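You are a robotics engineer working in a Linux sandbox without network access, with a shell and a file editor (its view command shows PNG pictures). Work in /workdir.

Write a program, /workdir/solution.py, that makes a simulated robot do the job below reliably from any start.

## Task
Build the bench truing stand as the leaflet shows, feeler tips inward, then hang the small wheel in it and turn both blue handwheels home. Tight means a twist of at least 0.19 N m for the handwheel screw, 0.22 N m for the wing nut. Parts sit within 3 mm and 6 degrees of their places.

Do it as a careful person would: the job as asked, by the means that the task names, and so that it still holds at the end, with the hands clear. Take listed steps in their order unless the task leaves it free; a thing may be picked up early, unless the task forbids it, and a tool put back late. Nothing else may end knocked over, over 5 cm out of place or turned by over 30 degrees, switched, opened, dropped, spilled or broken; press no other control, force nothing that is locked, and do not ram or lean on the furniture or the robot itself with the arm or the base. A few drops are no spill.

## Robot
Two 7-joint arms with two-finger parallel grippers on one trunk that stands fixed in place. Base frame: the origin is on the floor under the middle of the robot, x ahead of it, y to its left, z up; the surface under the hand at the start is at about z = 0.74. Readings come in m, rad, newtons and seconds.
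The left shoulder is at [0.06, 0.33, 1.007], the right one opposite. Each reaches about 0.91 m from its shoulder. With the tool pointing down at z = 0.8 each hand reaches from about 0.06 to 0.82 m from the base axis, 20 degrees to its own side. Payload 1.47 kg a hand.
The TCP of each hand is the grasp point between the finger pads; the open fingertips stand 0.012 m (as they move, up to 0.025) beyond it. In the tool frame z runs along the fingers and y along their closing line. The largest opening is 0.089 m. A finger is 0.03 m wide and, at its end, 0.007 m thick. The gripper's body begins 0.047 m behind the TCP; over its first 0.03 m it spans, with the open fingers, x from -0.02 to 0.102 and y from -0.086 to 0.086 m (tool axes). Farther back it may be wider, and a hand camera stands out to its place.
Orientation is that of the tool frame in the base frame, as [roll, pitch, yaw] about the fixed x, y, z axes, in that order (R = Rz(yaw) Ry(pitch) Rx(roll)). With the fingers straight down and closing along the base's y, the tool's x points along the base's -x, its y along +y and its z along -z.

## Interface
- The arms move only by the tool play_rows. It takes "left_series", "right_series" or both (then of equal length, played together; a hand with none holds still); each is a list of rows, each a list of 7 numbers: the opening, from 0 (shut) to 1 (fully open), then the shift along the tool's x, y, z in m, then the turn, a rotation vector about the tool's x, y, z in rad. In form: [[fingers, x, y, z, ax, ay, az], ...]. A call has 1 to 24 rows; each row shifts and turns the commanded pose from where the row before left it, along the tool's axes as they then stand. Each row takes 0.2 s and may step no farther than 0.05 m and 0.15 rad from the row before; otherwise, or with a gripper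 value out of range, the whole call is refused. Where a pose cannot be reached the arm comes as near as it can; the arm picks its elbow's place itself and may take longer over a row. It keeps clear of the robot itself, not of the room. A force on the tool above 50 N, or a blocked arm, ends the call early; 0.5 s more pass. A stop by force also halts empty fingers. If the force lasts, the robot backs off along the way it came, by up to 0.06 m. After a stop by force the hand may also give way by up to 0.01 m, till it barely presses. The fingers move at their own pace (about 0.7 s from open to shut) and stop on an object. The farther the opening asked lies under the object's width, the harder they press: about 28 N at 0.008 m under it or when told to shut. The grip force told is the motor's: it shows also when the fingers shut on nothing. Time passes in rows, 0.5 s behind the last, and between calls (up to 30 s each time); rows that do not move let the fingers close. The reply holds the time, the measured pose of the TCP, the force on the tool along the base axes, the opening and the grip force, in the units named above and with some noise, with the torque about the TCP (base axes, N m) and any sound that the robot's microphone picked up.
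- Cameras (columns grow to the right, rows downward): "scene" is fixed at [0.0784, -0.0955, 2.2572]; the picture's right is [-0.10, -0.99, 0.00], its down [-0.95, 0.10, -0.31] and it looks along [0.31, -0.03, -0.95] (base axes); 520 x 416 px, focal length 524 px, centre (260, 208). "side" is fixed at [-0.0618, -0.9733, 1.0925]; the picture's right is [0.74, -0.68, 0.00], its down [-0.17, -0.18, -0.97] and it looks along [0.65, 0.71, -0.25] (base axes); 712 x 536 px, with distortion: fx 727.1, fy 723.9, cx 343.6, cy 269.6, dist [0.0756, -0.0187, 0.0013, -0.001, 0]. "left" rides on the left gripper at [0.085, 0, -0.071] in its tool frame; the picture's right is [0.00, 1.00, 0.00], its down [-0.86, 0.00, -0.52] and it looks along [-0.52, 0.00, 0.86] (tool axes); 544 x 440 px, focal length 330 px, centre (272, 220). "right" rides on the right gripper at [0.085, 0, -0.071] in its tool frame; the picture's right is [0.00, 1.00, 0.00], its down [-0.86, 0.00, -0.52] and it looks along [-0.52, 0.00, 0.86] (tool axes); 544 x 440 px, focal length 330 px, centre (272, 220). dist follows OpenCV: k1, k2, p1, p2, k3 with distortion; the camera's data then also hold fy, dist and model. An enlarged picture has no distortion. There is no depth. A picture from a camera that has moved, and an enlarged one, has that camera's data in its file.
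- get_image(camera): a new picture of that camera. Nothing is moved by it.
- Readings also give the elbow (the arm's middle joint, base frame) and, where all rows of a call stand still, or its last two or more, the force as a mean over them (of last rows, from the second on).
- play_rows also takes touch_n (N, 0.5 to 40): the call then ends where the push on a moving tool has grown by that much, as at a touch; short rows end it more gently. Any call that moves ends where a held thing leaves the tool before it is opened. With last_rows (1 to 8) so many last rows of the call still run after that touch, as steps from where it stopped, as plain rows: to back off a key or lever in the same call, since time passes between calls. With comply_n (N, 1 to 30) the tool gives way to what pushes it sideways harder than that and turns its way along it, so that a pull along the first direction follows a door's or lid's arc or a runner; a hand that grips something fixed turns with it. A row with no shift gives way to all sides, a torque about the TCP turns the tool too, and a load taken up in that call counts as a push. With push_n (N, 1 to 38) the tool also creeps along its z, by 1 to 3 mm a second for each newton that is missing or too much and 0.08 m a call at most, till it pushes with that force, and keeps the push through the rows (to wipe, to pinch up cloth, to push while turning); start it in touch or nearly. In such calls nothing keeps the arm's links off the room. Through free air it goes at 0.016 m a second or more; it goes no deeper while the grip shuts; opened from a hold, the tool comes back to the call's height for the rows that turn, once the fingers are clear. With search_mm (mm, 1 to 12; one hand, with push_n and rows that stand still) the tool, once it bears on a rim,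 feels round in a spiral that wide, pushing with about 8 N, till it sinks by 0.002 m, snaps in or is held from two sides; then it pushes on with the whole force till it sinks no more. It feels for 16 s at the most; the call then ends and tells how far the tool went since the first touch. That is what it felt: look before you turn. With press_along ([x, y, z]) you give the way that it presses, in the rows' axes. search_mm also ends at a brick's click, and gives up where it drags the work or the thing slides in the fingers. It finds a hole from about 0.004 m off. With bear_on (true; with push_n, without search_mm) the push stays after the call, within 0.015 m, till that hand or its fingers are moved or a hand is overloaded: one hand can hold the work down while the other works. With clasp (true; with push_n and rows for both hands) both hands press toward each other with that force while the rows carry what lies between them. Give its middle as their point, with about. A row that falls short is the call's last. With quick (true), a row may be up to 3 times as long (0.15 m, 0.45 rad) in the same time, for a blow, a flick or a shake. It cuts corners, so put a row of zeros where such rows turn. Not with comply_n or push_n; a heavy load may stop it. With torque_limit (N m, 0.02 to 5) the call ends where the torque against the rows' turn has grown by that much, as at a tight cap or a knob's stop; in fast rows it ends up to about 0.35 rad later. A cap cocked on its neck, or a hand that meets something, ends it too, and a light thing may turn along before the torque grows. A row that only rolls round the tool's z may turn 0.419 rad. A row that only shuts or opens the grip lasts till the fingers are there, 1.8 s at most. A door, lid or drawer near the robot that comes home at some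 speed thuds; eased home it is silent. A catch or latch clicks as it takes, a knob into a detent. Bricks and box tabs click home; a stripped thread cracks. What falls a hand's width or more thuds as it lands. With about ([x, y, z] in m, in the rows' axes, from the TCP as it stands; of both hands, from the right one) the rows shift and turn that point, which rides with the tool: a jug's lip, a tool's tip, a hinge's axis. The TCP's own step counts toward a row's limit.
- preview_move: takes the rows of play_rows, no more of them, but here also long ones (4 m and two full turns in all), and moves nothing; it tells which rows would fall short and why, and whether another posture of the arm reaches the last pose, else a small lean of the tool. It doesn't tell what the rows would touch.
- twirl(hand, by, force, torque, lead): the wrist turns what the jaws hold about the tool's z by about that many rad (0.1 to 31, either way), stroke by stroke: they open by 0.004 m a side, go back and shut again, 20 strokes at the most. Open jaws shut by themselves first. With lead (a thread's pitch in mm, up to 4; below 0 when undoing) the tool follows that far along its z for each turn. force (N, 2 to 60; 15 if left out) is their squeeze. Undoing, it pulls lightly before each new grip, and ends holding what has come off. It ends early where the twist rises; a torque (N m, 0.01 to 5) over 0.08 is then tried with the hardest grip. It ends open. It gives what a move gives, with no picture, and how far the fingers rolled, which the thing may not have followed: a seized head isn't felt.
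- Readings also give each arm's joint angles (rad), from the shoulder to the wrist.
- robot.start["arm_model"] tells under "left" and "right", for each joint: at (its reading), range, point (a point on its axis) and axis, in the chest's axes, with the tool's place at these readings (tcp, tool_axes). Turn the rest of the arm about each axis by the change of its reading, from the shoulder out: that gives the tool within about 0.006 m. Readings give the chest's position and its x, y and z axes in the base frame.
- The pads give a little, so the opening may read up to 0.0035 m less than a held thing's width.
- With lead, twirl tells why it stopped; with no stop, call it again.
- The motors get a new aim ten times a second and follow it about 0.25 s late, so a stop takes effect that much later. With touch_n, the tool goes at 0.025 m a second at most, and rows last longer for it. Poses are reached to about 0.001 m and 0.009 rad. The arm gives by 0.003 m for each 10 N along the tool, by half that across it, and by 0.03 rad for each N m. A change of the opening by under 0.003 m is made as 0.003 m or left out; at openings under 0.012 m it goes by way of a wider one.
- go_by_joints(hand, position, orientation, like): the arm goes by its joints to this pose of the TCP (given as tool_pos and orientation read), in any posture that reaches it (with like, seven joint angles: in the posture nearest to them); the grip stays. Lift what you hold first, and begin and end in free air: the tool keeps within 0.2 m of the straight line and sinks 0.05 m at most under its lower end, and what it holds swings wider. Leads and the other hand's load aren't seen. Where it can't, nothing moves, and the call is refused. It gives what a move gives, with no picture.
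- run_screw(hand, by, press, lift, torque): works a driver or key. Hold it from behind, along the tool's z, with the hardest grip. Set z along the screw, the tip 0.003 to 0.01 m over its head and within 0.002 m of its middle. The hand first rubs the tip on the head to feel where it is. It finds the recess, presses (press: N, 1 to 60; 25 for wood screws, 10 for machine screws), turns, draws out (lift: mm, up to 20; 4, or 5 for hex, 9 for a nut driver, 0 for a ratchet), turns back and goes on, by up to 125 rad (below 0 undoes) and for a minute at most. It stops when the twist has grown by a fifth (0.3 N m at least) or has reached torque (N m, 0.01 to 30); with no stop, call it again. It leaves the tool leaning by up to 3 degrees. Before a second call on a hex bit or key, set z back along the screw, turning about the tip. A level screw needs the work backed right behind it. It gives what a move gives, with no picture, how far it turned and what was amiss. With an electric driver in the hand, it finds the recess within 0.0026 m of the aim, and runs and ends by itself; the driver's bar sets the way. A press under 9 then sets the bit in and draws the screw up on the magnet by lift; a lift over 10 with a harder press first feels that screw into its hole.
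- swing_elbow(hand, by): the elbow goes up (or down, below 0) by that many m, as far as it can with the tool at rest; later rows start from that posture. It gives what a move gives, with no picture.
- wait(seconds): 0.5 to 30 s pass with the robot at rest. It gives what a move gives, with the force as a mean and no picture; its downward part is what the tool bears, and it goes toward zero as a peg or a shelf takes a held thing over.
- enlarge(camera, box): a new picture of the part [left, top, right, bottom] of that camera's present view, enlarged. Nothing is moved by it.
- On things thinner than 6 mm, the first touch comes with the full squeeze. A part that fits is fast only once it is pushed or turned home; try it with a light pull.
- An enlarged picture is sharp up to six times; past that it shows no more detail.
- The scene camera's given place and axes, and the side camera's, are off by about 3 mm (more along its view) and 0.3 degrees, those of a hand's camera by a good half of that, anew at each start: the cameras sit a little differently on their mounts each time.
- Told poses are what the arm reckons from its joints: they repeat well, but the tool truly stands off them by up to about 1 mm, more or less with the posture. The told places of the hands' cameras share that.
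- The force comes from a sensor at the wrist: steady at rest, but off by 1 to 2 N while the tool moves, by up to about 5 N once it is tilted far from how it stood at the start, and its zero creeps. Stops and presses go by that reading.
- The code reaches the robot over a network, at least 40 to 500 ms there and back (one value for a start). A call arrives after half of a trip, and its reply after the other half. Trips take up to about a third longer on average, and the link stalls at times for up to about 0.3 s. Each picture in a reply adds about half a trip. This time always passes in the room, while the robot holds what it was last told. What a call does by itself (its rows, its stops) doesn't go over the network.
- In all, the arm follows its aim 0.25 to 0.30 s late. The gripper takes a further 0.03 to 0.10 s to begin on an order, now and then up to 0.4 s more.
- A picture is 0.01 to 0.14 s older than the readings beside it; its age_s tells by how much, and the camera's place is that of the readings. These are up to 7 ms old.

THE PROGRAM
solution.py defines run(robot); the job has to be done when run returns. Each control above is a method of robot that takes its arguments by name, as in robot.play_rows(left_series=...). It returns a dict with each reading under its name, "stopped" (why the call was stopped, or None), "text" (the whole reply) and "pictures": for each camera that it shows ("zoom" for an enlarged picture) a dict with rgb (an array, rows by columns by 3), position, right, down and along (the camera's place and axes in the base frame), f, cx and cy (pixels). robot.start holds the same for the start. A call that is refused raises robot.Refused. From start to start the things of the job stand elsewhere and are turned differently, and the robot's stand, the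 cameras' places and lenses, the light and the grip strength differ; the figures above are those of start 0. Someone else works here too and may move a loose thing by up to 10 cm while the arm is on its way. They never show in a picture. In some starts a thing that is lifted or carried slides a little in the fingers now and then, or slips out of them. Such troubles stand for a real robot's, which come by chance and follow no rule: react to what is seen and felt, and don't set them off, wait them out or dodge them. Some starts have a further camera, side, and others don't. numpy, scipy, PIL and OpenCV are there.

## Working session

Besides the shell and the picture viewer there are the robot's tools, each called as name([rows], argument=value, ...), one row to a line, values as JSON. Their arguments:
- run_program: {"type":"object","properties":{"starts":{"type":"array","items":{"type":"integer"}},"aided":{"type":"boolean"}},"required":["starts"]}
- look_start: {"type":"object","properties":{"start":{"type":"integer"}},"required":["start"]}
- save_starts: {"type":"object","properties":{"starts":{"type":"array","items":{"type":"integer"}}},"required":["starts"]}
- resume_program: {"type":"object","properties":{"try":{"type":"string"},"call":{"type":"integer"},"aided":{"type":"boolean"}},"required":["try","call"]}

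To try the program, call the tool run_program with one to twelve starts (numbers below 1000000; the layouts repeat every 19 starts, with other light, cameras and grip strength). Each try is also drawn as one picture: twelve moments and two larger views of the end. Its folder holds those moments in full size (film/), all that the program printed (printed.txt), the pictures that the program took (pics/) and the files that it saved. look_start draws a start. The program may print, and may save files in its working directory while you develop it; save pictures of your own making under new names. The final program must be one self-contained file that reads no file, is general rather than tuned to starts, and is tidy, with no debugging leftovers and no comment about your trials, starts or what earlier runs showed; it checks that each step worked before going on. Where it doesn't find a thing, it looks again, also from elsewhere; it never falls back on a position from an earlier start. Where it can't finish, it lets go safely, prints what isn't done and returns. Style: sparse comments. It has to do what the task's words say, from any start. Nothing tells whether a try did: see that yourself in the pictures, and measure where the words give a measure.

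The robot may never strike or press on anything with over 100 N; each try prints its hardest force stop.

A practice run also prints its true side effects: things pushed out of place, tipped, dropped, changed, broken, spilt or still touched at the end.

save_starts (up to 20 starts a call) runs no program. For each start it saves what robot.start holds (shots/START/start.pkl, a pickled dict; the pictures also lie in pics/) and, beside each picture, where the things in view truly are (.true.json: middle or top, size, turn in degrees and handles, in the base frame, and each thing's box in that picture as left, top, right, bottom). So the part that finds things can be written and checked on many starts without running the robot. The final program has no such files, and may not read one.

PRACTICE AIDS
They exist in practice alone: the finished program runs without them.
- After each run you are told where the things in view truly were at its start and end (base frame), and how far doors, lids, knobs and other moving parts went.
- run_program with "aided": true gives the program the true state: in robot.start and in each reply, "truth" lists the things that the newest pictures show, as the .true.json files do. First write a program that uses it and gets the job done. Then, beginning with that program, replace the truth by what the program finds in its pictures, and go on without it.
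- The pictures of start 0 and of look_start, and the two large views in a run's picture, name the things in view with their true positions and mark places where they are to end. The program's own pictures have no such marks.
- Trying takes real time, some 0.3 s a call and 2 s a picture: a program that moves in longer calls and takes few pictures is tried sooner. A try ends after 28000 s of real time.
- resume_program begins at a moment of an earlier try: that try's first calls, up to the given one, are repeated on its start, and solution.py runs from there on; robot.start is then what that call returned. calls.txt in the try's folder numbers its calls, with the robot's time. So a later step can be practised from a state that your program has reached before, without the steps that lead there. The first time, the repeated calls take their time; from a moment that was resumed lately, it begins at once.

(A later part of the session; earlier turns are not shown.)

```bash
cd /workdir; cat src/d_vision.py src/d_wfit.py
```

```text
# ---------------------------------------------------------------- pictures

class View:
    """A picture from a hand's camera."""

    def __init__(self, picture, side, mount, white, gap):
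        self.side, self.tool, self.mount, self.gap = side, camera_of(picture) @ inv(MOUNT), mount, gap
        self.f, self.centre = float(picture['f']), np.array([picture['cx'], picture['cy']], float)
        self.image = cv2.GaussianBlur(np.asarray(picture['rgb'], np.float32), (0, 0), 0.6) / np.float32(white)
        self.size = np.array(self.image.shape[1::-1])
        self.maps = {}

    @property
    def pose(self):
        return self.tool @ self.mount

    @property
    def blocks(self):
        return [(shape, self.tool @ at) for shape, at in fingers(self.gap, FINGER_ROOM)]

    @property
    def eye(self):
        return self.pose[:3, 3]

    def project(self, P):
        Q = (np.asarray(P, float) - self.eye) @ self.pose[:3, :3]
        return self.centre + self.f * Q[..., :2] / np.maximum(Q[..., 2:], 1.0)

    def scale(self, p):
        return self.f / max(np.dot(p - self.eye, self.pose[:3, 2]), 20.0)

    def on_plane(self, uv, z):
        uv = np.asarray(uv, float)
        ray = np.concatenate([(uv - self.centre) / self.f, np.ones(uv.shape[:-1] + (1,))], -1) @ self.pose[:3, :3].T
        return self.eye + ray * (z - self.eye[2]) / np.minimum(ray[..., 2:], -1e-3)

    def inside(self, uv, margin=0):
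        return np.all((uv >= margin) & (uv <= self.size - margin), axis=-1)

    def shows(self, p, margin=0):
        return np.dot(p - self.eye, self.pose[:3, 2]) > 40 and self.inside(self.project(p), margin * self.scale(p))

    def likeness(self, colour):
        if colour not in self.maps:
            self.maps[colour] = colour_map(self.image, colour)
        return self.maps[colour]


def camera_of(picture):
    axes = np.column_stack([picture['right'], picture['down'], picture['along']])
    return pose(1000 * np.asarray(picture['position']), Rotation.from_matrix(axes).as_matrix())


def sample(image, uv):
    uv = (uv - 0.5).astype(np.float32)
    return cv2.remap(image, uv[..., 0], uv[..., 1], cv2.INTER_LINEAR, borderMode=cv2.BORDER_REPLICATE)


def ramp(x, a, b):
    return np.clip((x - a) / (b - a), 0, 1)


VIVID = 'red', 'blue', 'brass'


def colour_map(image, colour):
    """How much each pixel looks like that material, from 0 to 1; the bench's grey is about 128."""
    r, g, b = np.log(np.moveaxis(image, 2, 0) + 6)
    if colour == 'green':
        return ramp(g - r, 0.06, 0.18) * ramp(g - b, -0.05, 0.05)
    if colour == 'red':
        return ramp((r - g) - np.abs(g - b), 0.2, 0.5)
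    if colour == 'blue':
        return ramp(b - r, 0.25, 0.45) * ramp(b - g, 0.0, 0.1)
    if colour == 'brass':
        return ramp((g - b) - (r - g), 0.3, 0.55) * ramp(r - g, 0.0, 0.1)
    if colour == 'wood':
        return ramp(r - b, 0.2, 0.4) * ramp(r - g, 0.6, 0.45) * ramp(r - g, 0.05, 0.12)
    if colour == 'black':
        return ramp(np.maximum(np.maximum(r, g), b), 4.65, 4.25) * ramp(np.abs(r - b), 0.6, 0.35)
    if colour == 'paper':
        return ramp(g, 4.95, 5.2) * ramp(r - b, 0.4, 0.25)
    if colour == 'steel':
        return ramp(np.abs(r - b), 0.4, 0.2) * ramp(g - r, 0.18, 0.06) * ramp(g, 3.9, 4.3)
    return np.ones_like(g)


def share_of(colour, view, points):
    uv = view.project(points)
    return float(np.mean(sample(view.likeness(colour), uv[None]) * view.inside(uv)))


def white_of(pictures):
    """The colour of the grey bench in these pictures, over 128."""
    pixels = np.vstack([cv2.blur(np.asarray(p['rgb'], np.float32), (5, 5))[::4, ::4].reshape(-1, 3) for p in pictures])
    r, g, b = np.log(pixels.T + 1)
    grey = (pixels.max(1) > 55) & (pixels.max(1) < 235) & (np.abs(g - (r + b) / 2) < 0.07) & (b - r < 0.35)
    if grey.sum() < 200:
        return np.ones(3)
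    grey &= r - b <= np.percentile((r - b)[grey], 45)
    return np.median(pixels[grey], 0) / 128


def visible_edges(shape, T, view, others):
    """The numbers of the edge points in view, and for each 0 on a crease, 1 before the thing itself, 2 on its outline."""
    eye = apply(inv(T), view.eye)
    ray = eye - shape.points
    ray /= np.linalg.norm(ray, axis=1)[:, None]
    f1, f2 = np.sum(ray * shape.n1, 1), np.sum(ray * shape.n2, 1)
    outline = f1 * f2 < 0
    crease = (np.minimum(f1, f2) > 0.1) & ~shape.smooth
    i = np.flatnonzero(outline | crease)
    i = i[view.inside(view.project(apply(T, shape.points[i])), 3)]
    out = shape.n1[i] + shape.n2[i]
    lifted = shape.points[i] + 0.5 * ray[i] + 0.15 * out / np.linalg.norm(out, axis=1)[:, None]
    shown = ~shape.hides(eye, lifted)
    i, lifted = i[shown], lifted[shown]
    for other, at in others:
        shown = ~other.hides(apply(inv(at), view.eye), apply(inv(at) @ T, lifted))
        i, lifted = i[shown], lifted[shown]
    behind = lifted - 2 * shape.radius * ray[i]
    return i, outline[i] * (2 - shape.hides(eye, behind + (lifted - shape.points[i])))


def match_edges(shape, T, view, i, outline, reach):
    """Looks across each edge for its picture: gives points, normals, offsets in pixels, strengths."""
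    P = apply(T, shape.points[i])
    uv = view.project(P)
    along = view.project(P + 0.1 * shape.tangents[i] @ T[:3, :3].T) - uv
    stretch = np.linalg.norm(along, axis=1) + 1e-9
    along /= stretch[:, None]
    normal = along[:, ::-1] * (1, -1)
    outward = view.project(P + 0.1 * (shape.n1[i] + shape.n2[i]) @ T[:3, :3].T) - uv
    normal *= np.where(np.sum(normal * outward, 1) < 0, -1, 1)[:, None]
    scale = view.scale(P.mean(0))
    sigma = max(reach * scale, 1.0)
    pitch = max(0.5, sigma / 6)
    k = int(2.2 * sigma / pitch) + 6
    steps = np.arange(-k, k + 1) * pitch
    line = uv[:, None] + steps[None, :, None] * normal[:, None]
    profile = sum(sample(view.image, line + s * along[:, None]) for s in (-1.5, 0, 1.5)) / 3
    w = max(1, int(round(1 / pitch)))
    change = np.zeros(profile.shape[:2], np.float32)
    a, b = profile[:, 2 * w:], profile[:, :-2 * w]
    change[:, w:-w] = np.linalg.norm(a - b, axis=2) / (np.linalg.norm(a + b, axis=2) / 2 + 60)
    own = np.empty_like(change)
    for colour in set(shape.colours[i]):
        rows = shape.colours[i] == colour
        own[rows] = sample(view.likeness(colour), line[rows])
    far = max(1, int(round(2 / pitch)))
    within, without = np.roll(own, far, 1), np.roll(own, -far, 1)
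    plain = (outline == 2) & ~np.isin(shape.colours[i], ('any', 'steel'))
    fits = np.where(outline[:, None], (0.15 + 0.85 * within) * (1 - 0.6 * without * plain[:, None]),
                    0.05 + 0.35 * np.maximum(within, without))
    fits[outline == 1] *= 0.7
    strength = change ** 2 / (change ** 2 + 0.05 ** 2) * fits * view.inside(line, 1)
    peak = (change >= np.roll(change, 1, 1)) & (change > np.roll(change, -1, 1))
    peak[:, :far + 1] = peak[:, -far - 1:] = False
    best = np.argmax(peak * strength * np.sqrt(change) * np.exp(-0.5 * (steps / sigma) ** 2), 1)
    best = np.clip(best, 1, len(steps) - 2)
    rows = np.arange(len(i))
    lo, mid, hi = change[rows, best - 1], change[rows, best], change[rows, best + 1]
    offset = steps[best] + pitch * np.clip(0.5 * (lo - hi) / np.minimum(lo - 2 * mid + hi, -1e-6), -1, 1)
    weight = shape.weights[i] * np.minimum(1, stretch / (0.1 * scale))
    return P, normal, offset, (peak * strength)[rows, best], weight

def pulls(shape, T, view, seen, reach):
    """Edge points, how their misses change as they move, the misses, their trust, and the outline found and due."""
    i, outline = seen
    P, normal, miss, strength, weight = match_edges(shape, T, view, i, outline, reach)
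    scale = view.scale(P.mean(0))
    Q = (P - view.eye) @ view.pose[:3, :3]
    slope = view.f / Q[:, 2:] * np.c_[normal, -np.sum(normal * Q[:, :2], 1) / Q[:, 2]] @ view.pose[:3, :3].T
    sure = strength * weight / (1 + (miss / max(0.6 * reach * scale, 0.6)) ** 2) ** 2 / max(1, 0.24 * scale) ** 2
    due = weight * (outline == 2)
    return P, slope, miss, sure, np.array([np.sum((strength * due)[np.abs(miss) < max(1.2, 0.6 * scale)]), due.sum()])


def levers(P, slope, axes):
    return np.c_[slope @ axes[:3, :3], np.cross(P - axes[:3, 3], slope) @ axes[:3, :3]]


def nudge(step):
    return pose(step[:3]) @ turn(step[3:])


def fit(parts, T, views, spread, others=(), reaches=(3, 2, 1.3, 0.9, 0.6), axes=None):
    """Moves the parts, as one body at T, till their edges lie on those of the pictures.

    `spread` tells how far it may plausibly shift along and turn about the axes of the pose `axes`.
    Gives the pose and the share of its outline that the pictures bear out.
    """
    axes = pose(apply(T @ parts[0][1], parts[0][0].middle)) if axes is None else axes
    trust, gone, seen = 1 / np.square(spread), np.zeros(6), {}
    for number, reach in enumerate(reaches):
        H, b, outline = np.diag(trust), -trust * gone, np.array([0.0, 8.0])
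        for (v, view), (k, (shape, offset)) in itertools.product(enumerate(views), enumerate(parts)):
            if number % 3 == 0:
                rest = [(s, T @ at) for s, at in parts[:k] + parts[k + 1:]]
                seen[v, k] = visible_edges(shape, T @ offset, view, [*others, *rest, *view.blocks])
            if len(seen[v, k][0]) > 3:
                P, slope, miss, sure, share = pulls(shape, T @ offset, view, seen[v, k], reach)
                J = levers(P, slope, axes)
                H, b, outline = H + J.T @ (J * sure[:, None]), b + J.T @ (sure * miss), outline + share
        step = np.linalg.solve(H, b)
        T = axes @ nudge(step) @ inv(axes) @ T
        axes, gone = moved(axes, axes[:3, :3] @ step[:3]), gone + step
    return T, outline[0] / outline[1]


def adjust(things, views, mounts):
    """Fits the cameras' seats on the hands, the level things' places and each view's stance to all pictures at once."""
    sides, seats = list(mounts), dict(mounts)
    spread = [(1.7, 1.7, 2.5, 0.005, 0.005, 0.006)] * len(sides) + [(9, 9, 0.1, 0.002, 0.002, 0.1)] * len(things)
    trust = 1 / np.square(spread + [(0.5, 0.5, 0.5, 0.001, 0.001, 0.001)] * len(views))
    gone = np.zeros(trust.shape)
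    for reach in (5, 3.5, 2.5, 1.5, 1, 0.8, 0.8):
        H, b = np.diag(trust.ravel()), -(trust * gone).ravel()
        placed = [(t.kind.shape, t.pose) for t in things]
        for v, view in enumerate(views, len(spread)):
            for k, (shape, T) in enumerate(placed + [(s, view.tool @ at) for s, at in fingers(view.gap)]):
                loose = k < len(placed)
                seen = visible_edges(shape, T, view, placed[:k] + placed[k + 1:] + view.blocks if loose else ())
                if len(seen[0]) > 3 and shape.colour != 'paper':
                    P, slope, miss, sure, _ = pulls(shape, T, view, seen, reach if loose else reach / 2.5)
                    J = np.zeros((len(P), *trust.shape))
                    J[:, sides.index(view.side)] = -levers(P, slope, view.pose)
                    if loose:
                        J[:, len(sides) + k] = levers(P, slope, pose(things[k].middle))
                        J[:, v] = -levers(P, slope, view.tool)
                    J, sure = J.reshape(len(P), -1), sure * (1 if loose else 0.2)
                    H, b = H + J.T @ (J * sure[:, None]), b + J.T @ (sure * miss)
        gone += (steps := np.linalg.solve(H, b).reshape(-1, 6))
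        seats = {side: seats[side] @ nudge(step) for side, step in zip(sides, steps)}
        for thing, step in zip(things, steps[len(sides):]):
            thing.pose = pose(thing.middle) @ nudge(step) @ pose(-thing.middle) @ thing.pose
        for view, step in zip(views, steps[len(spread):]):
            view.tool, view.mount = view.tool @ nudge(step), seats[view.side]
    return seats


def fit_kind(kind, guesses, views, spread, others, reaches, axes=None):
    """The best fit from any of the guesses; the first of them is preferred."""
    fits = [fit([(kind.shape, np.eye(4))], T, views, spread, others, reaches, axes) for T in guesses]
    return max(fits, key=lambda c: c[1] + 0.1 * (c is fits[0]))


def grain_of(image):
    """The edges of a picture, as complex numbers with twice the angle of their normals."""
    light = np.log(image + 25)
    slope = cv2.Sobel(light, cv2.CV_32F, 1, 0) + 1j * cv2.Sobel(light, cv2.CV_32F, 0, 1)
    return np.sum(slope ** 2, 2) / (np.sum(np.abs(slope) ** 2, 2) + 0.15)


def shortlist(parts, T, guesses, view, others, blur, keep):
    """Of many poses near T, some unlike ones in which the parts' edges lie best on those of the picture."""
    rows = []
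    for k, (shape, at) in enumerate(parts):
        rest = [(s, T @ offset) for s, offset in parts[:k] + parts[k + 1:]]
        i, outline = visible_edges(shape, T @ at, view, [*others, *rest, *view.blocks])
        rows += list(np.c_[apply(at, shape.points[i]), shape.tangents[i] @ at[:3, :3].T, shape.weights[i] * (1 + outline + 8 * shape.rim[i])])
    if len(rows) < 8:
        return []
    P, tangents, weight = np.split(np.array(rows[::len(rows) // 250 + 1]), (3, 6), 1)
    uv, ahead = (view.project(Q @ guesses[:, :3, :3].transpose(0, 2, 1) + guesses[:, None, :3, 3])
                 for Q in (P, P + 0.1 * tangents))
    along, blur = (ahead - uv) @ (1, 1j) + 1e-9, blur * view.scale(apply(T, P.mean(0)))
    grain = grain_of(cv2.GaussianBlur(view.image, (0, 0), 0.4 * blur))
    grain = sample(cv2.GaussianBlur(np.dstack([grain.real, grain.imag]), (0, 0), blur), uv) @ (1, 1j)
    score, best = -(np.real(grain * np.abs(along) ** 2 / along ** 2) * view.inside(uv)) @ weight[:, 0], []
    for _ in range(keep):
        best.append(score.argmax())
        score[np.linalg.norm(uv - uv[best[-1]], axis=2).mean(1) < 2.5 * blur] = -np.inf
    return list(guesses[best])


def in_phase(kind, T, views, others):
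    """The pose T, turned so that the lobes of a round thing lie as in the pictures."""
    if len(kind.phases) == 1:
        return T
    return max((fit_kind(kind, [T @ spin], views, (3, 3, 3, 0.03, 0.03, 0.03), others, (3, 2, 1.2)) + (T @ spin,)
                for spin in kind.phases), key=lambda c: c[1])[2]


def silhouette(shape, T, project, size, colour=None):
    """2 where the thing has that colour, 1 over the rest of it."""
    mask = np.zeros(size[::-1], np.uint8)
    corners = np.clip(16 * (project(apply(T, shape.corners)) - 0.5), -1e5, 1e5).astype(np.int32)
    outlines = np.split(corners, np.cumsum([len(piece.corners) for piece in shape.solids]))
    for value, k in sorted((1 + (piece.colour == colour), k) for k, piece in enumerate(shape.solids)):
        cv2.fillConvexPoly(mask, cv2.convexHull(outlines[k]), value, shift=4)
    return mask


def open_part(view, others, colour):
    """1 where the picture shows neither the fingers nor a known thing that could pass for this colour."""
    mask = np.bitwise_or(*(silhouette(shape, T, view.project, view.size) for shape, T in view.blocks))
    for shape, T in others:
        for shade in {colour, 'paper'} & set(shape.colours):
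            mask |= silhouette(shape, T, view.project, view.size, shade) // 2
    return np.float32(1 - cv2.dilate(mask, np.ones((3, 3), np.uint8)))


def coverage(shape, T, views, free, about=False):
    """The share of the thing's main colour that the pictures show where it is due, or else round about it."""
    due = (silhouette(shape, T, view.project, view.size, shape.colour) for view in views)
    due = [(cv2.dilate(d, np.ones((15, 15))) * (d == 0) > 0 if about else d == 2) * f for d, f in zip(due, free)]
    return sum(np.sum(d * view.likeness(shape.colour)) for d, view in zip(due, views)) / (sum(map(np.sum, due)) + 1)


def fill(shape, T, usual, view):
    """How much of its colour a held thing at T explains, against the area that it shows in its usual pose."""
    free = 1 - np.bitwise_or(*(silhouette(s, view.tool @ at, view.project, view.size) for s, at in fingers(view.gap)))
    due, area = ((silhouette(shape, U, view.project, view.size, shape.colour) == 2) & (free > 0) for U in (T, usual))
    return np.sum(view.likeness(shape.colour)[due] - 0.4) / (area.sum() + 200)


def holes_shown(shape, T, view):
    """The share of the rims of its holes that the picture bears out."""
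    i = visible_edges(shape, T, view, view.blocks)[0]
    i = i[shape.rim[i]]
    if len(i) < 4:
        return 0.0
    P, _, miss, strength, _ = match_edges(shape, T, view, i, 0 * i, 0.8)
    return np.sum(2.5 * strength * (np.abs(miss) < 0.6 * view.scale(P[0]))) / (len(i) + 4)


def blobs(kind, view, free, z):
    """Patches of this kind's colour: their size against the thing's, and their place if they lie at height z."""
    mask = (view.likeness(kind.shape.colour) * free > 0.5).astype(np.uint8)
    _, _, stats, middles = cv2.connectedComponentsWithStats(cv2.morphologyEx(mask, cv2.MORPH_CLOSE, np.ones((3, 3))))
    places = view.on_plane(middles[1:] + 0.5, z)
    shares = [area / (view.scale(p) * kind.shape.radius) ** 2 for area, p in zip(stats[1:, 4], places)]
    return [(share, p) for p, share in zip(places, shares) if 0.04 < share < 5]


def sweep(kind, view, free, seed, rests, span, yaws=None, keep=2):
    """Tries each rest at each yaw within `span` of the seed, on a level plane laid into the picture."""
    shape = kind.shape
    cell = float(np.clip(shape.radius / 22, 0.7, 5))
    height = seed[2] + apply(rests[0], shape.core)[2]
    margin, reach = int(1.5 * shape.radius / cell) + 4, int(span / cell) + 1
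    grid = seed[:2] + cell * np.stack(np.meshgrid(*[np.arange(-margin - reach, margin + reach + 1)] * 2), 2)
    uv = view.project(np.dstack([grid, np.full(grid.shape[:2], height)]))
    blur = max(0.4 * cell * view.scale(seed), 0.3)
    grain = grain_of(sample(cv2.GaussianBlur(view.image, (0, 0), blur), uv))
    like = sample(cv2.GaussianBlur(view.likeness(shape.colour), (0, 0), blur), uv)
    size, side = [fft.next_fast_len(len(grid), True)] * 2, 2 * margin + 1
    field = fft.rfft2(np.float32([grain.real, grain.imag, like - 0.3] * (view.inside(uv, 2) * sample(free, uv))), size)

    def project(Q):
        return (view.on_plane(view.project(Q), height)[:, :2] - seed[:2]) / cell + margin + 0.5

    found, step = [], 4.5 * cell / shape.radius
    for number, rest in enumerate(rests):
        period = 2 * PI / np.sum(kind.twins[:, :3, :3] @ rest[2, :3] @ rest[2, :3] > 0.9999)
        for yaw in np.arange(0, period, step) if yaws is None else yaws:
            T = level(*seed, yaw) @ rest
            whole = silhouette(shape, T, project, (side, side), shape.colour).astype(np.float32)
            mask, soft = np.maximum(whole - 1, 0), cv2.GaussianBlur(np.sqrt(whole), (0, 0), 1.0)
            rim = cv2.Sobel(soft, cv2.CV_32F, 1, 0) + 1j * cv2.Sobel(soft, cv2.CV_32F, 0, 1)
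            rim = rim ** 2 / (np.abs(rim) + 1e-3) / (np.abs(rim).sum() + 1)
            halo = cv2.dilate(mask, np.ones((7, 7))) - mask
            fill = mask / (mask.sum() + 1) - 0.7 * halo / (halo.sum() + 1)
            template = fft.rfft2(np.float32([rim.real, rim.imag, fill]), size)
            response = fft.irfft2(np.sum(field * template.conj(), 0), size)[:2 * reach + 1, :2 * reach + 1].copy()
            for _ in range(keep if span > 2 * shape.radius else 1):
                _, score, _, at = cv2.minMaxLoc(response)
                found.append((score - 0.01 * number, moved(T, cell * np.r_[np.array(at) - reach, 0])))
                cv2.circle(response, at, int(shape.radius / cell), -1, -1)
    best = []
    for score, T in sorted(found, key=lambda c: -c[0]):
        if len(best) < keep and not any(kind.alike(T, U, 0.5 * shape.radius, 0.5) for _, U in best):
            best.append((score, T))
    if yaws is None:
        for k, (_, T) in enumerate(best):
            p = np.r_[apply(T, shape.core)[:2], seed[2]]
            best[k] = sweep(kind, view, free, p, [moved(T, -p)], 6 * cell, step * np.linspace(-0.9, 0.9, 7), 1)[0]
    return best
```

```bash
cd /workdir; cat src/g_bench.py
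```

```text
# ---------------------------------------------------------------- what is on the bench

TRUNK = [block(-300, 50, -400, 400, 0, 1070), *(block(5, 115, y - 55, y + 55, 0, 1070) for y in (-330, 330))]


class Thing:
    """`seat` is its pose on the base once it is mounted, `home` where it was first seen."""

    def __init__(self, kind, T):
        self.kind, self.pose, self.home, self.seat, self.known = kind, T, T, None, True
        self.missed = []

    @property
    def middle(self):
        return apply(self.pose, self.kind.shape.middle)

    @property
    def top(self):
        plumb = apply(self.pose, self.kind.centre) + np.outer(np.arange(90, -10, -0.5), Z)
        return plumb[np.argmax(self.kind.shape.depth(apply(inv(self.pose), plumb)) < 0.3)]

    @property
    def at_home(self):
        return norm(apply(self.pose, self.kind.centre) - apply(self.home, self.kind.centre)) < 7


class Bench:
    """The things that have been seen, and how they are found in pictures."""

    def __init__(self):
        self.things, self.back, self.bumps = [], 720.0, []

    def all(self, kind):
        return [t for t in self.things if t.kind is kind]

    def loose(self, kind):
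        return [t for t in self.all(kind) if t.seat is None]

    @property
    def base(self):
        return self.all(BASE)[0]

    def move_stand(self, T):
        self.base.pose = T
        for thing in self.things:
            if thing.seat is not None:
                thing.pose = T @ thing.seat

    def shapes(self, *but):
        return [(t.kind.shape, t.pose) for t in self.things if t.known and t not in but]

    def hull(self, *but):
        """Boxes round the things, the trunk, the bench top, and whatever has not been seen."""
        unseen = [block(self.back, 1500, -1500, 1500, 0, 2500), *self.bumps]
        if self.all(BASE) and not self.all(LEAFLET):
            unseen.append(pose(self.base.middle) @ block(150, 500, -320, 320, -30, 260))
        return np.concatenate([*(t.pose @ t.kind.hull for t in self.things if t.known and t not in but), TRUNK,
                               [block(0, 1500, -1500, 1500, 0, TABLE), *unseen]])

    def ground(self, p, *but):
        """The height of the highest level face under a point."""
        boxes = self.hull(*but)
        tops = peaks(boxes)
        local = np.linalg.solve(boxes[:, :3, :3], (np.c_[np.tile(p[:2], (len(boxes), 1)), boxes[:, 2, 3]]
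                                                   - boxes[:, :3, 3])[..., None])[..., 0]
        wide = np.linalg.norm(boxes[:, :2, :3], axis=1)
        under = (np.abs(local).max(1) < 1) & (tops < p[2]) & (np.sort(wide, 1)[:, 1] > 8)
        return tops[under].max(initial=TABLE)

    def rested(self, kind, T, *but):
        """The rest that is nearest to this pose, if one is near."""
        middle, best = apply(T, kind.shape.middle), (1.0, None)
        floors = TABLE, self.ground(np.r_[middle[:2], apply(T, kind.shape.corners)[:, 2].min() + 5], *but)
        for rest, twin, floor in itertools.product(kind.rests, kind.twins, floors):
            up = (T @ twin)[:3, :3] @ rest[2, :3]
            rise = floor + apply(rest, kind.shape.middle)[2] - middle[2]
            misfit = np.hypot(angle(up, Z) / 0.2, rise / 6)
            if misfit < best[0]:
                best = misfit, moved(turned(T, unit(np.cross(up, Z)) * angle(up, Z), middle), rise * Z)
        return best[1]

    def refine(self, kind, T, views, *but, first=4.0):
        """Fits a guess to the pictures, lying flat on its support if they allow that."""
        middle, others = apply(T, kind.shape.middle), self.shapes(*but)
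        views = [v for v in views if v.shows(middle, -0.6 * kind.shape.radius)]
        tilt, reaches, best = min(0.2, 4 / kind.shape.radius), np.geomspace(first, 0.7, 5), []
        for spread in (10, 10, 0.1, 0.002, 0.002, 0.3), (10, 10, 3, tilt, tilt, 0.3), (5, 5, 0.1, 0.002, 0.002, 0.2):
            flat = spread[2] < 1
            guess = self.rested(kind, T, *but) if flat else T
            if guess is not None and (flat or kind.grips or not best):
                T, support = fit_kind(kind, [guess], views, spread, others, reaches[2 * bool(best):])
                support -= 0.3 * ramp(apply(T, kind.shape.corners)[:, 2].min(), TABLE - 3, TABLE - 12)
                best.append((support + 0.08 * flat, support, T))
        return max(best, key=lambda c: c[0])[1:]

    def propped(self, kind, T, views, *but):
        """Fits a guess to the pictures as a thing that leans on something."""
        shape, middle, others = kind.shape, apply(T, kind.shape.middle), self.shapes(*but)
        view, stray, tilt = max(views, key=lambda v: v.shows(middle) * v.scale(middle)), shape.radius / 15 + 3, 9 / shape.radius
        loose = pose(middle) @ scatter((stray, stray, 0), (tilt + 0.1, tilt + 0.1, 0.15)) @ pose(-middle) @ T
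        loose[:, 2, 3] = apply(T, shape.corners)[:, 2].min() - (loose[:, 2, :3] @ shape.corners.T).min(1)
        guesses = shortlist([(shape, np.eye(4))], T, loose, view, others, np.clip(shape.radius / 50, 0.7, 2), 5)
        return fit_kind(kind, [T, *guesses], views, (3, 3, 0.7, 0.1, 0.1, 0.1), others, (3, 2, 1.3, 0.9, 0.7))[::-1]

    def seeds(self, kind, views, free, height):
        """Places worth a closer search, each with the views that show most of it."""
        patches = sorted(((share, p, v) for v, view in enumerate(views)
                          for share, p in blobs(kind, view, free[v], TABLE + height)), key=lambda c: -c[0])
        groups = []
        for _, p, v in patches:
            if 180 < p[0] < 950 and all(norm(p - base.middle) < 700 for base in self.all(BASE)):
                near = [g for g in groups if norm(g[0][0] - p) < 0.7 * kind.shape.radius + 8]
                if near:
                    near[0].append((p, v))
                else:
                    groups.append([(p, v)])
        return [seed for group in groups for seed in group[:2]]

    def search(self, kind, views, *but, count=1, around=None, span=None, rests=None, least=None):
        """Poses at which the pictures show things of this kind, apart from the known ones; the clearest first."""
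        rests, radius = rests or kind.rests, kind.shape.radius
        free = [open_part(view, self.shapes(*but), kind.shape.colour) for view in views]
        if around is None:
            seeds = self.seeds(kind, views, free, apply(rests[0], kind.shape.core)[2])
        else:
            seeds = [(around, v) for v, view in enumerate(views) if view.shows(around, -0.5 * span)]
        guesses, tried, found, best = [], [], [], []
        span, known = span or 0.7 * radius + 6, [t.pose for t in self.all(kind) if t.known and t not in but]

        def floor(p):
            return self.ground(np.r_[p[:2], TABLE + 35], *but) if kind.grips else TABLE

        def contrast(T):
            return coverage(kind.shape, T, views, free) - coverage(kind.shape, T, views, free, about=True)

        for p, v in seeds:
            near = p + span * np.array(list(itertools.product(np.linspace(-1, 1, 7), np.linspace(-1, 1, 7), [0])))
            levels = {round(floor(q)) for q in near}
            for z in levels:
                swept = sweep(kind, views[v], free[v], np.r_[p[:2], z], rests, span, keep=count + 1)
                guesses += [(score, T) for score, T in swept if abs(floor(apply(T, kind.centre)) - z) < 7]
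        for _, T in sorted(guesses, key=lambda c: -c[0]):
            if len(tried) < 3 + 3 * count and not any(kind.alike(T, U, 0.15 * radius + 2, 0.2) for U in tried):
                tried.append(T)
                found.append(self.refine(kind, T, views, *but, first=max(4, radius / 12)))
        for support, T in sorted(found, key=lambda c: -c[0] - 0.5 * contrast(c[1])):
            if len(best) < count and not any(kind.alike(T, U, 0.9 * radius, 4) for U in best):
                support, T = max((support, T), self.refine(kind, T, views, *but, first=max(3, radius / 15)),
                                 key=lambda c: c[0])
                if but and kind.grips and support < kind.seen + 0.25:
                    leaning = self.propped(kind, T, views, *but)
                    support, T = leaning if leaning[0] > max(support + 0.1, kind.seen + 0.05) else (support, T)
                coloured = kind.shape.colour not in VIVID or coverage(kind.shape, T, views, free) > 0.3
                if support > (least or kind.seen) and coloured and not any(kind.alike(T, U, 0.25 * radius + 3, 4) for U in known):
                    best.append(T)
        return best

    def add(self, kind, views, **how):
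        missing = KIT[kind] - len(self.all(kind))
        for T in self.search(kind, views, count=missing, **how) if missing else ():
            self.things.append(Thing(kind, T))
            self.place(self.things[-1], T)

    def place(self, thing, T):
        """Notes where a thing has been found, and so where that is which lies on it or under it."""
        kind, before = thing.kind, thing.pose
        if kind is BASE:
            self.move_stand(T)
        if kind is TRAY:
            T = min(T @ spins(2), key=lambda U: apart(U, before)[1])
            for other in self.loose(WASHER) + self.loose(FEELER):
                if np.all(np.abs(apply(inv(before), other.home[:3, 3])[:2]) < (110, 57)):
                    if other.at_home:
                        other.pose, other.known = T @ inv(before) @ other.pose, True
                    other.home = T @ inv(before) @ other.home
        if kind in HOLDERS and abs(T[2, 2]) < 0.1 and abs(T[2, 3] - TABLE - kind.rests[0][2, 3]) < 3:
            self.things = [t for t in self.things
                           if t.kind is not HOLDERS[kind] or norm((t.pose - thing.home)[:2, 3]) > 20]
            self.things.append(Thing(HOLDERS[kind], level(*T[:2, 3], TABLE, yaw_of(T[:3, 2]))))
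            thing.home = T
        thing.pose, thing.known = T, True

    def find_back(self, views):
        """The bench's back edge: the first long line across the pictures behind the farthest thing."""
        least = max([t.pose[0, 3] + (185 if t.kind is LEAFLET else 55) for t in self.things] + [720])
        xs, ys = least + np.arange(-16, 120, 2.0), np.arange(-600, 500, 5.0)
        points, steps = np.dstack([*np.meshgrid(xs, ys), np.full((len(ys), len(xs)), TABLE)]), []
        for view in views:
            uv = view.project(points)
            shown = (view.inside(uv, 2) * sample(open_part(view, self.shapes(), 'paper'), uv) > 0.9).all(1)
            light = np.log(sample(view.image, uv)[shown].sum(2) + 20)
            steps += list(np.abs(light[:, 3:] - light[:, :-3]))
        lines = np.flatnonzero(np.median(steps, 0) > 0.08) if len(steps) > 30 else []
        self.back = max(least, xs[lines[0]]) if len(lines) else least

    def find_leaflet(self, views):
        """It leans somewhere behind the base, about square to the bench."""
        (x, y, _), old = self.base.middle, self.all(LEAFLET)
        guesses = [shift(x + u, y + v, TABLE) for u in range(110, 220, 25) for v in range(-105, 106, 35)]
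        fits = [self.refine(LEAFLET, T, views, *old, first=20) for T in guesses + [t.pose for t in old]]
        support, T = self.refine(LEAFLET, max(fits, key=lambda c: c[0])[1], views, *old, first=10)
        if support > LEAFLET.seen:
            self.things = [t for t in self.things if t not in old] + [Thing(LEAFLET, T)]

    def find_large(self, views):
        self.add(BASE, views)
        if self.all(BASE):
            self.find_leaflet(views)
        for kind in TRAY, BAR, UPRIGHT:
            self.add(kind, views, rests=kind.rests[:1])

    def look_over(self, tray, views):
        """Finds the feelers in the tray's cups and the washers on its pegs."""
        def redness(T):
            return max(share_of('red', view, apply(T, np.outer((35, 45, 55), Z))) for view in views)

        def vacant(T):
            return all(norm((t.pose - T)[:2, 3]) > 15 for t in self.all(FEELER) + self.all(WASHER))

        cups = [level(x, y, 10, PI) for x, y in CUPS]
        tray.pose = max(tray.pose @ spins(2), key=lambda T: sum(redness(T @ cup) for cup in cups))
        self.things += [Thing(FEELER, T) for T in tray.pose @ cups if redness(T) > 0.6 and vacant(T)]
        pegs = [T for T in (tray.pose @ shift(x, y, 18) for x, y in PEGS) if vacant(T)]
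        fits = sorted((self.refine(WASHER, T, views) for T in pegs), key=lambda c: -c[0])
        note('pegs', np.array([c[0] for c in fits]))
        self.things += [Thing(WASHER, T) for support, T in fits[:KIT[WASHER] - len(self.all(WASHER))] if support > 0.45]

    def find_rest(self, views):
        for tray in self.all(TRAY):
            self.look_over(tray, views)
        for kind in UPRIGHT, WHEEL, SCREW, FEELER:
            self.add(kind, views, rests=kind.rests[:1])
        self.add(NUT, views, rests=NUT.rests[:4])
```

```bash
cd /workdir; cat dev/lib.py; cat src/b_shape.py | sed -n 1,110p; grep -h "seek feeler" runs/0{37,38,39,41}*/log.txt | cut -c1-150 | head -40; grep -l "seek feeler" runs/0{37,38,39,41}*/log.txt
```

```text
import sys,glob,pickle,json,time
sys.path.insert(0,'/workdir'); sys.path.insert(0,'/workdir/dev')
for f in sorted(glob.glob('/workdir/src/[a-z]_*.py')): exec(compile(open(f).read(),f,'exec'))
from mont import mont
np.set_printoptions(precision=2,suppress=True,linewidth=170)
def tool_of(rd,h): return pose(1000*np.array(rd[h+'_tool_pos']),Rotation.from_euler('xyz',rd[h+'_orientation']).as_matrix())
def load_shots(run):
    run=glob.glob(f'/workdir/runs/{run}*')[0]
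    S=pickle.load(open(run+'/shots.pkl','rb'))
    fs=[f for f in sorted(glob.glob(run+'/pics/*.png'),key=lambda f:int(f.split('/')[-1].split('_')[0])) if not f.split('/')[-1].startswith('000_')]
    fs=fs[len(fs)-len(S):] if len(fs)>=len(S) else fs
    for s,f in zip(S,fs): s['pic']['rgb']=cv2.imread(f)[:,:,::-1].copy(); s['file']=f
    return S
def view_of(s,mount=MOUNT,white=(1,1,1)): return View(s['pic'],s['cam'],mount,white,1000*s['rd'][s['cam']+'_finger_gap'])
def overlay(view,items,others=(),k=1,gamma=0.8):
    im=(255*np.clip(view.image/255,0,1)**gamma).astype(np.uint8)[:,:,::-1]
    im=cv2.resize(im,None,fx=k,fy=k,interpolation=cv2.INTER_CUBIC)
    for sh,T in items:
        i,o=visible_edges(sh,T,view,[x for x in list(items)+list(others) if x[1] is not T]+view.blocks)
        for (u,v),oo in zip(view.project(apply(T,sh.points[i])),o):
            cv2.circle(im,(int((u*k-.5)*8),int((v*k-.5)*8)),7,(255,0,255) if oo else (255,255,0),-1,cv2.LINE_AA,3)
    return im

def calibrated(S,n=7):
    W={h:white_of([s['pic'] for s in S[:n] if s['cam']==h]) for h in('left','right')}
    m=adjust([],[view_of(s,MOUNT,W[s['cam']]) for s in S[:n]],dict(left=MOUNT,right=MOUNT))
    return {h:(m[h],W[h]) for h in W}
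def truth_of(start):
    from show_truth import truth
    return truth(start%19)
def job_of(state):
    if 'load_state' not in globals(): exec(open('/workdir/dev/rec.py').read(),globals())
    class R:
        class Refused(Exception): pass
        def preview_move(s,**k): return dict(text='ok')
    st=pickle.load(open(glob.glob('/workdir/runs/'+state)[0],'rb'))
    return load_state(R(),st)

# ---------------------------------------------------------------- shapes

ALONG_X = frame((0, 0, 0), X, Y)
ALONG_Y = frame((0, 0, 0), -Y, X)


class Piece:
    """A convex solid and its edges: rows of start, end, the two faces' normals, and 'only as outline'."""

    def __init__(self, corners, planes, edges, colour, hull=None):
        self.corners, self.planes, self.edges, self.colour, self.hull = corners, planes, edges, colour, hull


def block(x0, x1, y0, y1, z0, z1):
    """A box, as the matrix that maps the cube from -1 to 1 onto it."""
    return pose(((x0 + x1) / 2, (y0 + y1) / 2, (z0 + z1) / 2), np.diag([x1 - x0, y1 - y0, z1 - z0]) / 2)


def bottom(boxes):
    return np.min(boxes[:, 2, 3] - np.abs(boxes[:, 2, :3]).sum(1))


def peaks(boxes):
    return boxes[:, 2, 3] + np.abs(boxes[:, 2, :3]).sum(1)


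def room(moving, fixed, cap=40.0):
    """For each of the moving boxes about the least distance from the fixed ones; below 0 where they overlap."""
    A, B = (np.ascontiguousarray(M.reshape(-1, 4, 4)[:, :3].transpose(1, 2, 0), np.float32) for M in (moving, fixed))
    least, near = np.full(A.shape[2], cap, np.float32), True
    for a, b in zip(A, B):
        near = near & (np.abs(a[3, :, None] - b[3]) - np.abs(b[:3]).sum(0) < cap + np.abs(a[:3]).sum(0)[:, None])
    i, j = np.nonzero(near)
    A, B = A[..., i], B[..., j]
    a, b = np.linalg.norm(A[:, :3], axis=0), np.linalg.norm(B[:, :3], axis=0)
    R = np.einsum('kin,kjn->ijn', A[:, :3] / a, B[:, :3] / b)
    t, S = np.einsum('kin,kn->in', A[:, :3] / a, B[:, 3] - A[:, 3]), np.abs(R)
    faces = np.maximum(np.abs(t) - a - (S * b).sum(1), np.abs((R * t[:, None]).sum(0)) - b - (S * a[:, None]).sum(0))
    p, q, a, t = [1, 2, 0], [2, 0, 1], a[:, None], t[:, None]
    edges = np.abs(t[q] * R[p] - t[p] * R[q]) - a[p] * S[q] - a[q] * S[p] - b[p] * S[:, q] - b[q] * S[:, p]
    edges = np.where(S < 0.999, edges / np.sqrt(np.maximum(1 - S * S, 1e-3)), -1e3)
    np.minimum.at(least, i, np.maximum(faces.max(0), edges.max((0, 1))))
    return least.reshape(moving.shape[:-2])


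def prism(outline, z0, z1, colour, T=None, taper=1.0, upper=None, smooth=False, drawn=True):
    T = np.eye(4) if T is None else T
    outline = np.asarray(outline, float)
    n, middle, after = len(outline), outline.mean(0), np.roll(outline, -1, 0)
    upper = middle + (outline - middle) * taper if upper is None else np.asarray(upper, float)
    if np.sum(outline[:, 0] * after[:, 1] - outline[:, 1] * after[:, 0]) < 0:
        outline, upper = outline[::-1], upper[::-1]
    low, top = apply(T, np.c_[outline, np.full(n, z0)]), apply(T, np.c_[upper, np.full(n, z1)])
    low2, top2 = np.roll(low, -1, 0), np.roll(top, -1, 0)
    sides = np.cross(low2 - low, top - low)
    sides /= np.linalg.norm(sides, axis=1)[:, None]
    up = np.tile(T[:3, 2], (n, 1))
    normals, on = np.vstack([sides, -up[0], up[0]]), np.vstack([low, low[0], top[0]])
    edges = np.vstack([np.c_[low, low2, sides, -up, np.zeros(n)], np.c_[top, top2, sides, up, np.zeros(n)],
                       np.c_[low, top, sides, np.roll(sides, 1, 0), np.full(n, smooth)]])
    (x0, y0), (x1, y1) = outline.min(0), outline.max(0)
    return Piece(np.vstack([low, top]), np.c_[normals, np.sum(normals * on, 1)], edges[:3 * n * drawn], colour,
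                 T @ block(x0, x1, y0, y1, z0, z1))


def oblong(x0, x1, y0, y1):
    return [(x0, y0), (x1, y0), (x1, y1), (x0, y1)]


def box(x0, x1, y0, y1, z0, z1, colour, **more):
    return prism(oblong(x0, x1, y0, y1), z0, z1, colour, **more)


def circle(r, n, x=0.0, y=0.0, phase=0.0):
    a = phase + np.arange(n) * 2 * PI / n
    return np.c_[x + r * np.cos(a), y + r * np.sin(a)]


def rod(r, z0, z1, colour, x=0.0, y=0.0, n=20, **more):
    return prism(circle(r * (1 + 3.3 / n ** 2), n, x, y), z0, z1, colour, smooth=True, **more)


def mark(outline, z, colour, T=None, facing=1):
    """The rim of a hole in a flat face."""
    T = np.eye(4) if T is None else T
    a = apply(T, np.c_[outline, np.full(len(outline), z)])
    up = np.tile(facing * T[:3, 2], (len(a), 1))
    return Piece(a[:0], None, np.c_[a, np.roll(a, -1, 0), up, up, np.zeros(len(a))], colour)


def hoop(r0, r1, half, colour, n=36):
    pieces, a = [], np.arange(n + 1) * 2 * PI / n
    grow = 1 + 3.3 / n ** 2
    for i in range(n):
        u, v = np.array([np.cos(a[i:i + 2]), np.sin(a[i:i + 2])]).T * grow
        piece = prism([r0 * u, r1 * u, r1 * v, r0 * v], -half, half, colour)
        piece.edges = piece.edges[[1, 3, 5, 7]]
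        pieces.append(piece)
    return pieces


class Shape:
    """A thing made of convex pieces, with points along its edges."""

    def __init__(self, pieces, step=4.0):
        self.solids = [p for p in pieces if p.planes is not None]
        self.planes = np.vstack([p.planes for p in self.solids])
        self.starts = np.cumsum([0] + [len(p.planes) for p in self.solids[:-1]])
        self.corners = np.vstack([p.corners for p in self.solids])
[618 1180s] seek feeler [423.  34. 806.] []
[624 1192s] seek feeler [423.  34. 806.] []
[626 1197s] seek feeler [423.  34. 806.] []
[628 1203s] seek feeler [423.  34. 806.] []
[665 1283s] seek feeler [ 449. -361.  785.] [(([ 443., -375.,  803.]), ([-0., -0.,  1.]))]
[715 1374s] seek feeler [429. -35. 806.] []
[717 1379s] seek feeler [429. -35. 806.] []
[723 1390s] seek feeler [429. -35. 806.] []
[729 1400s] seek feeler [429. -35. 806.] []
[748 1457s] seek feeler [500.   0. 740.] []
[750 1462s] seek feeler [340.   0. 740.] []
[753 1469s] seek feeler [ 500. -180.  740.] []
[755 1474s] seek feeler [ 340. -180.  740.] []
[757 1481s] seek feeler [640.   0. 740.] []
[760 1488s] seek feeler [500. 180. 740.] []
[766 1501s] seek feeler [340. 180. 740.] []
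[771 1512s] seek feeler [ 640. -180.  740.] []
[777 1524s] seek feeler [640. 180. 740.] []
[781 1530s] seek feeler [ 500. -360.  740.] [(([ 434., -419.,  801.]), ([-0.03,  0.03,  1.  ]))]
[632 1134s] seek feeler [ 426. -429.  785.] [(([ 456., -400.,  800.]), ([-0.05,  0.03,  1.  ]))]
[566 1068s] seek feeler [383. -58. 864.] [(([342., -68., 764.]), ([-0.,  1.,  0.]))]
[604 1128s] seek feeler [ 413. -150.  794.] [(([ 411., -150.,  794.]), ([-0.,  0.,  1.]))]
[615 1145s] seek feeler [ 411. -150.  794.] [(([ 422., -153.,  794.]), ([-0., -0.,  1.]))]
[660 1211s] seek feeler [ 412. -151.  794.] [(([ 424., -144.,  794.]), ([ 0., -0.,  1.]))]
[794 1420s] seek feeler [353. 113. 865.] [(([381., 141., 794.]), ([ 0., -0.,  1.]))]
runs/038_start62/log.txt
runs/038_start65/log.txt
runs/041_start100/log.txt
```

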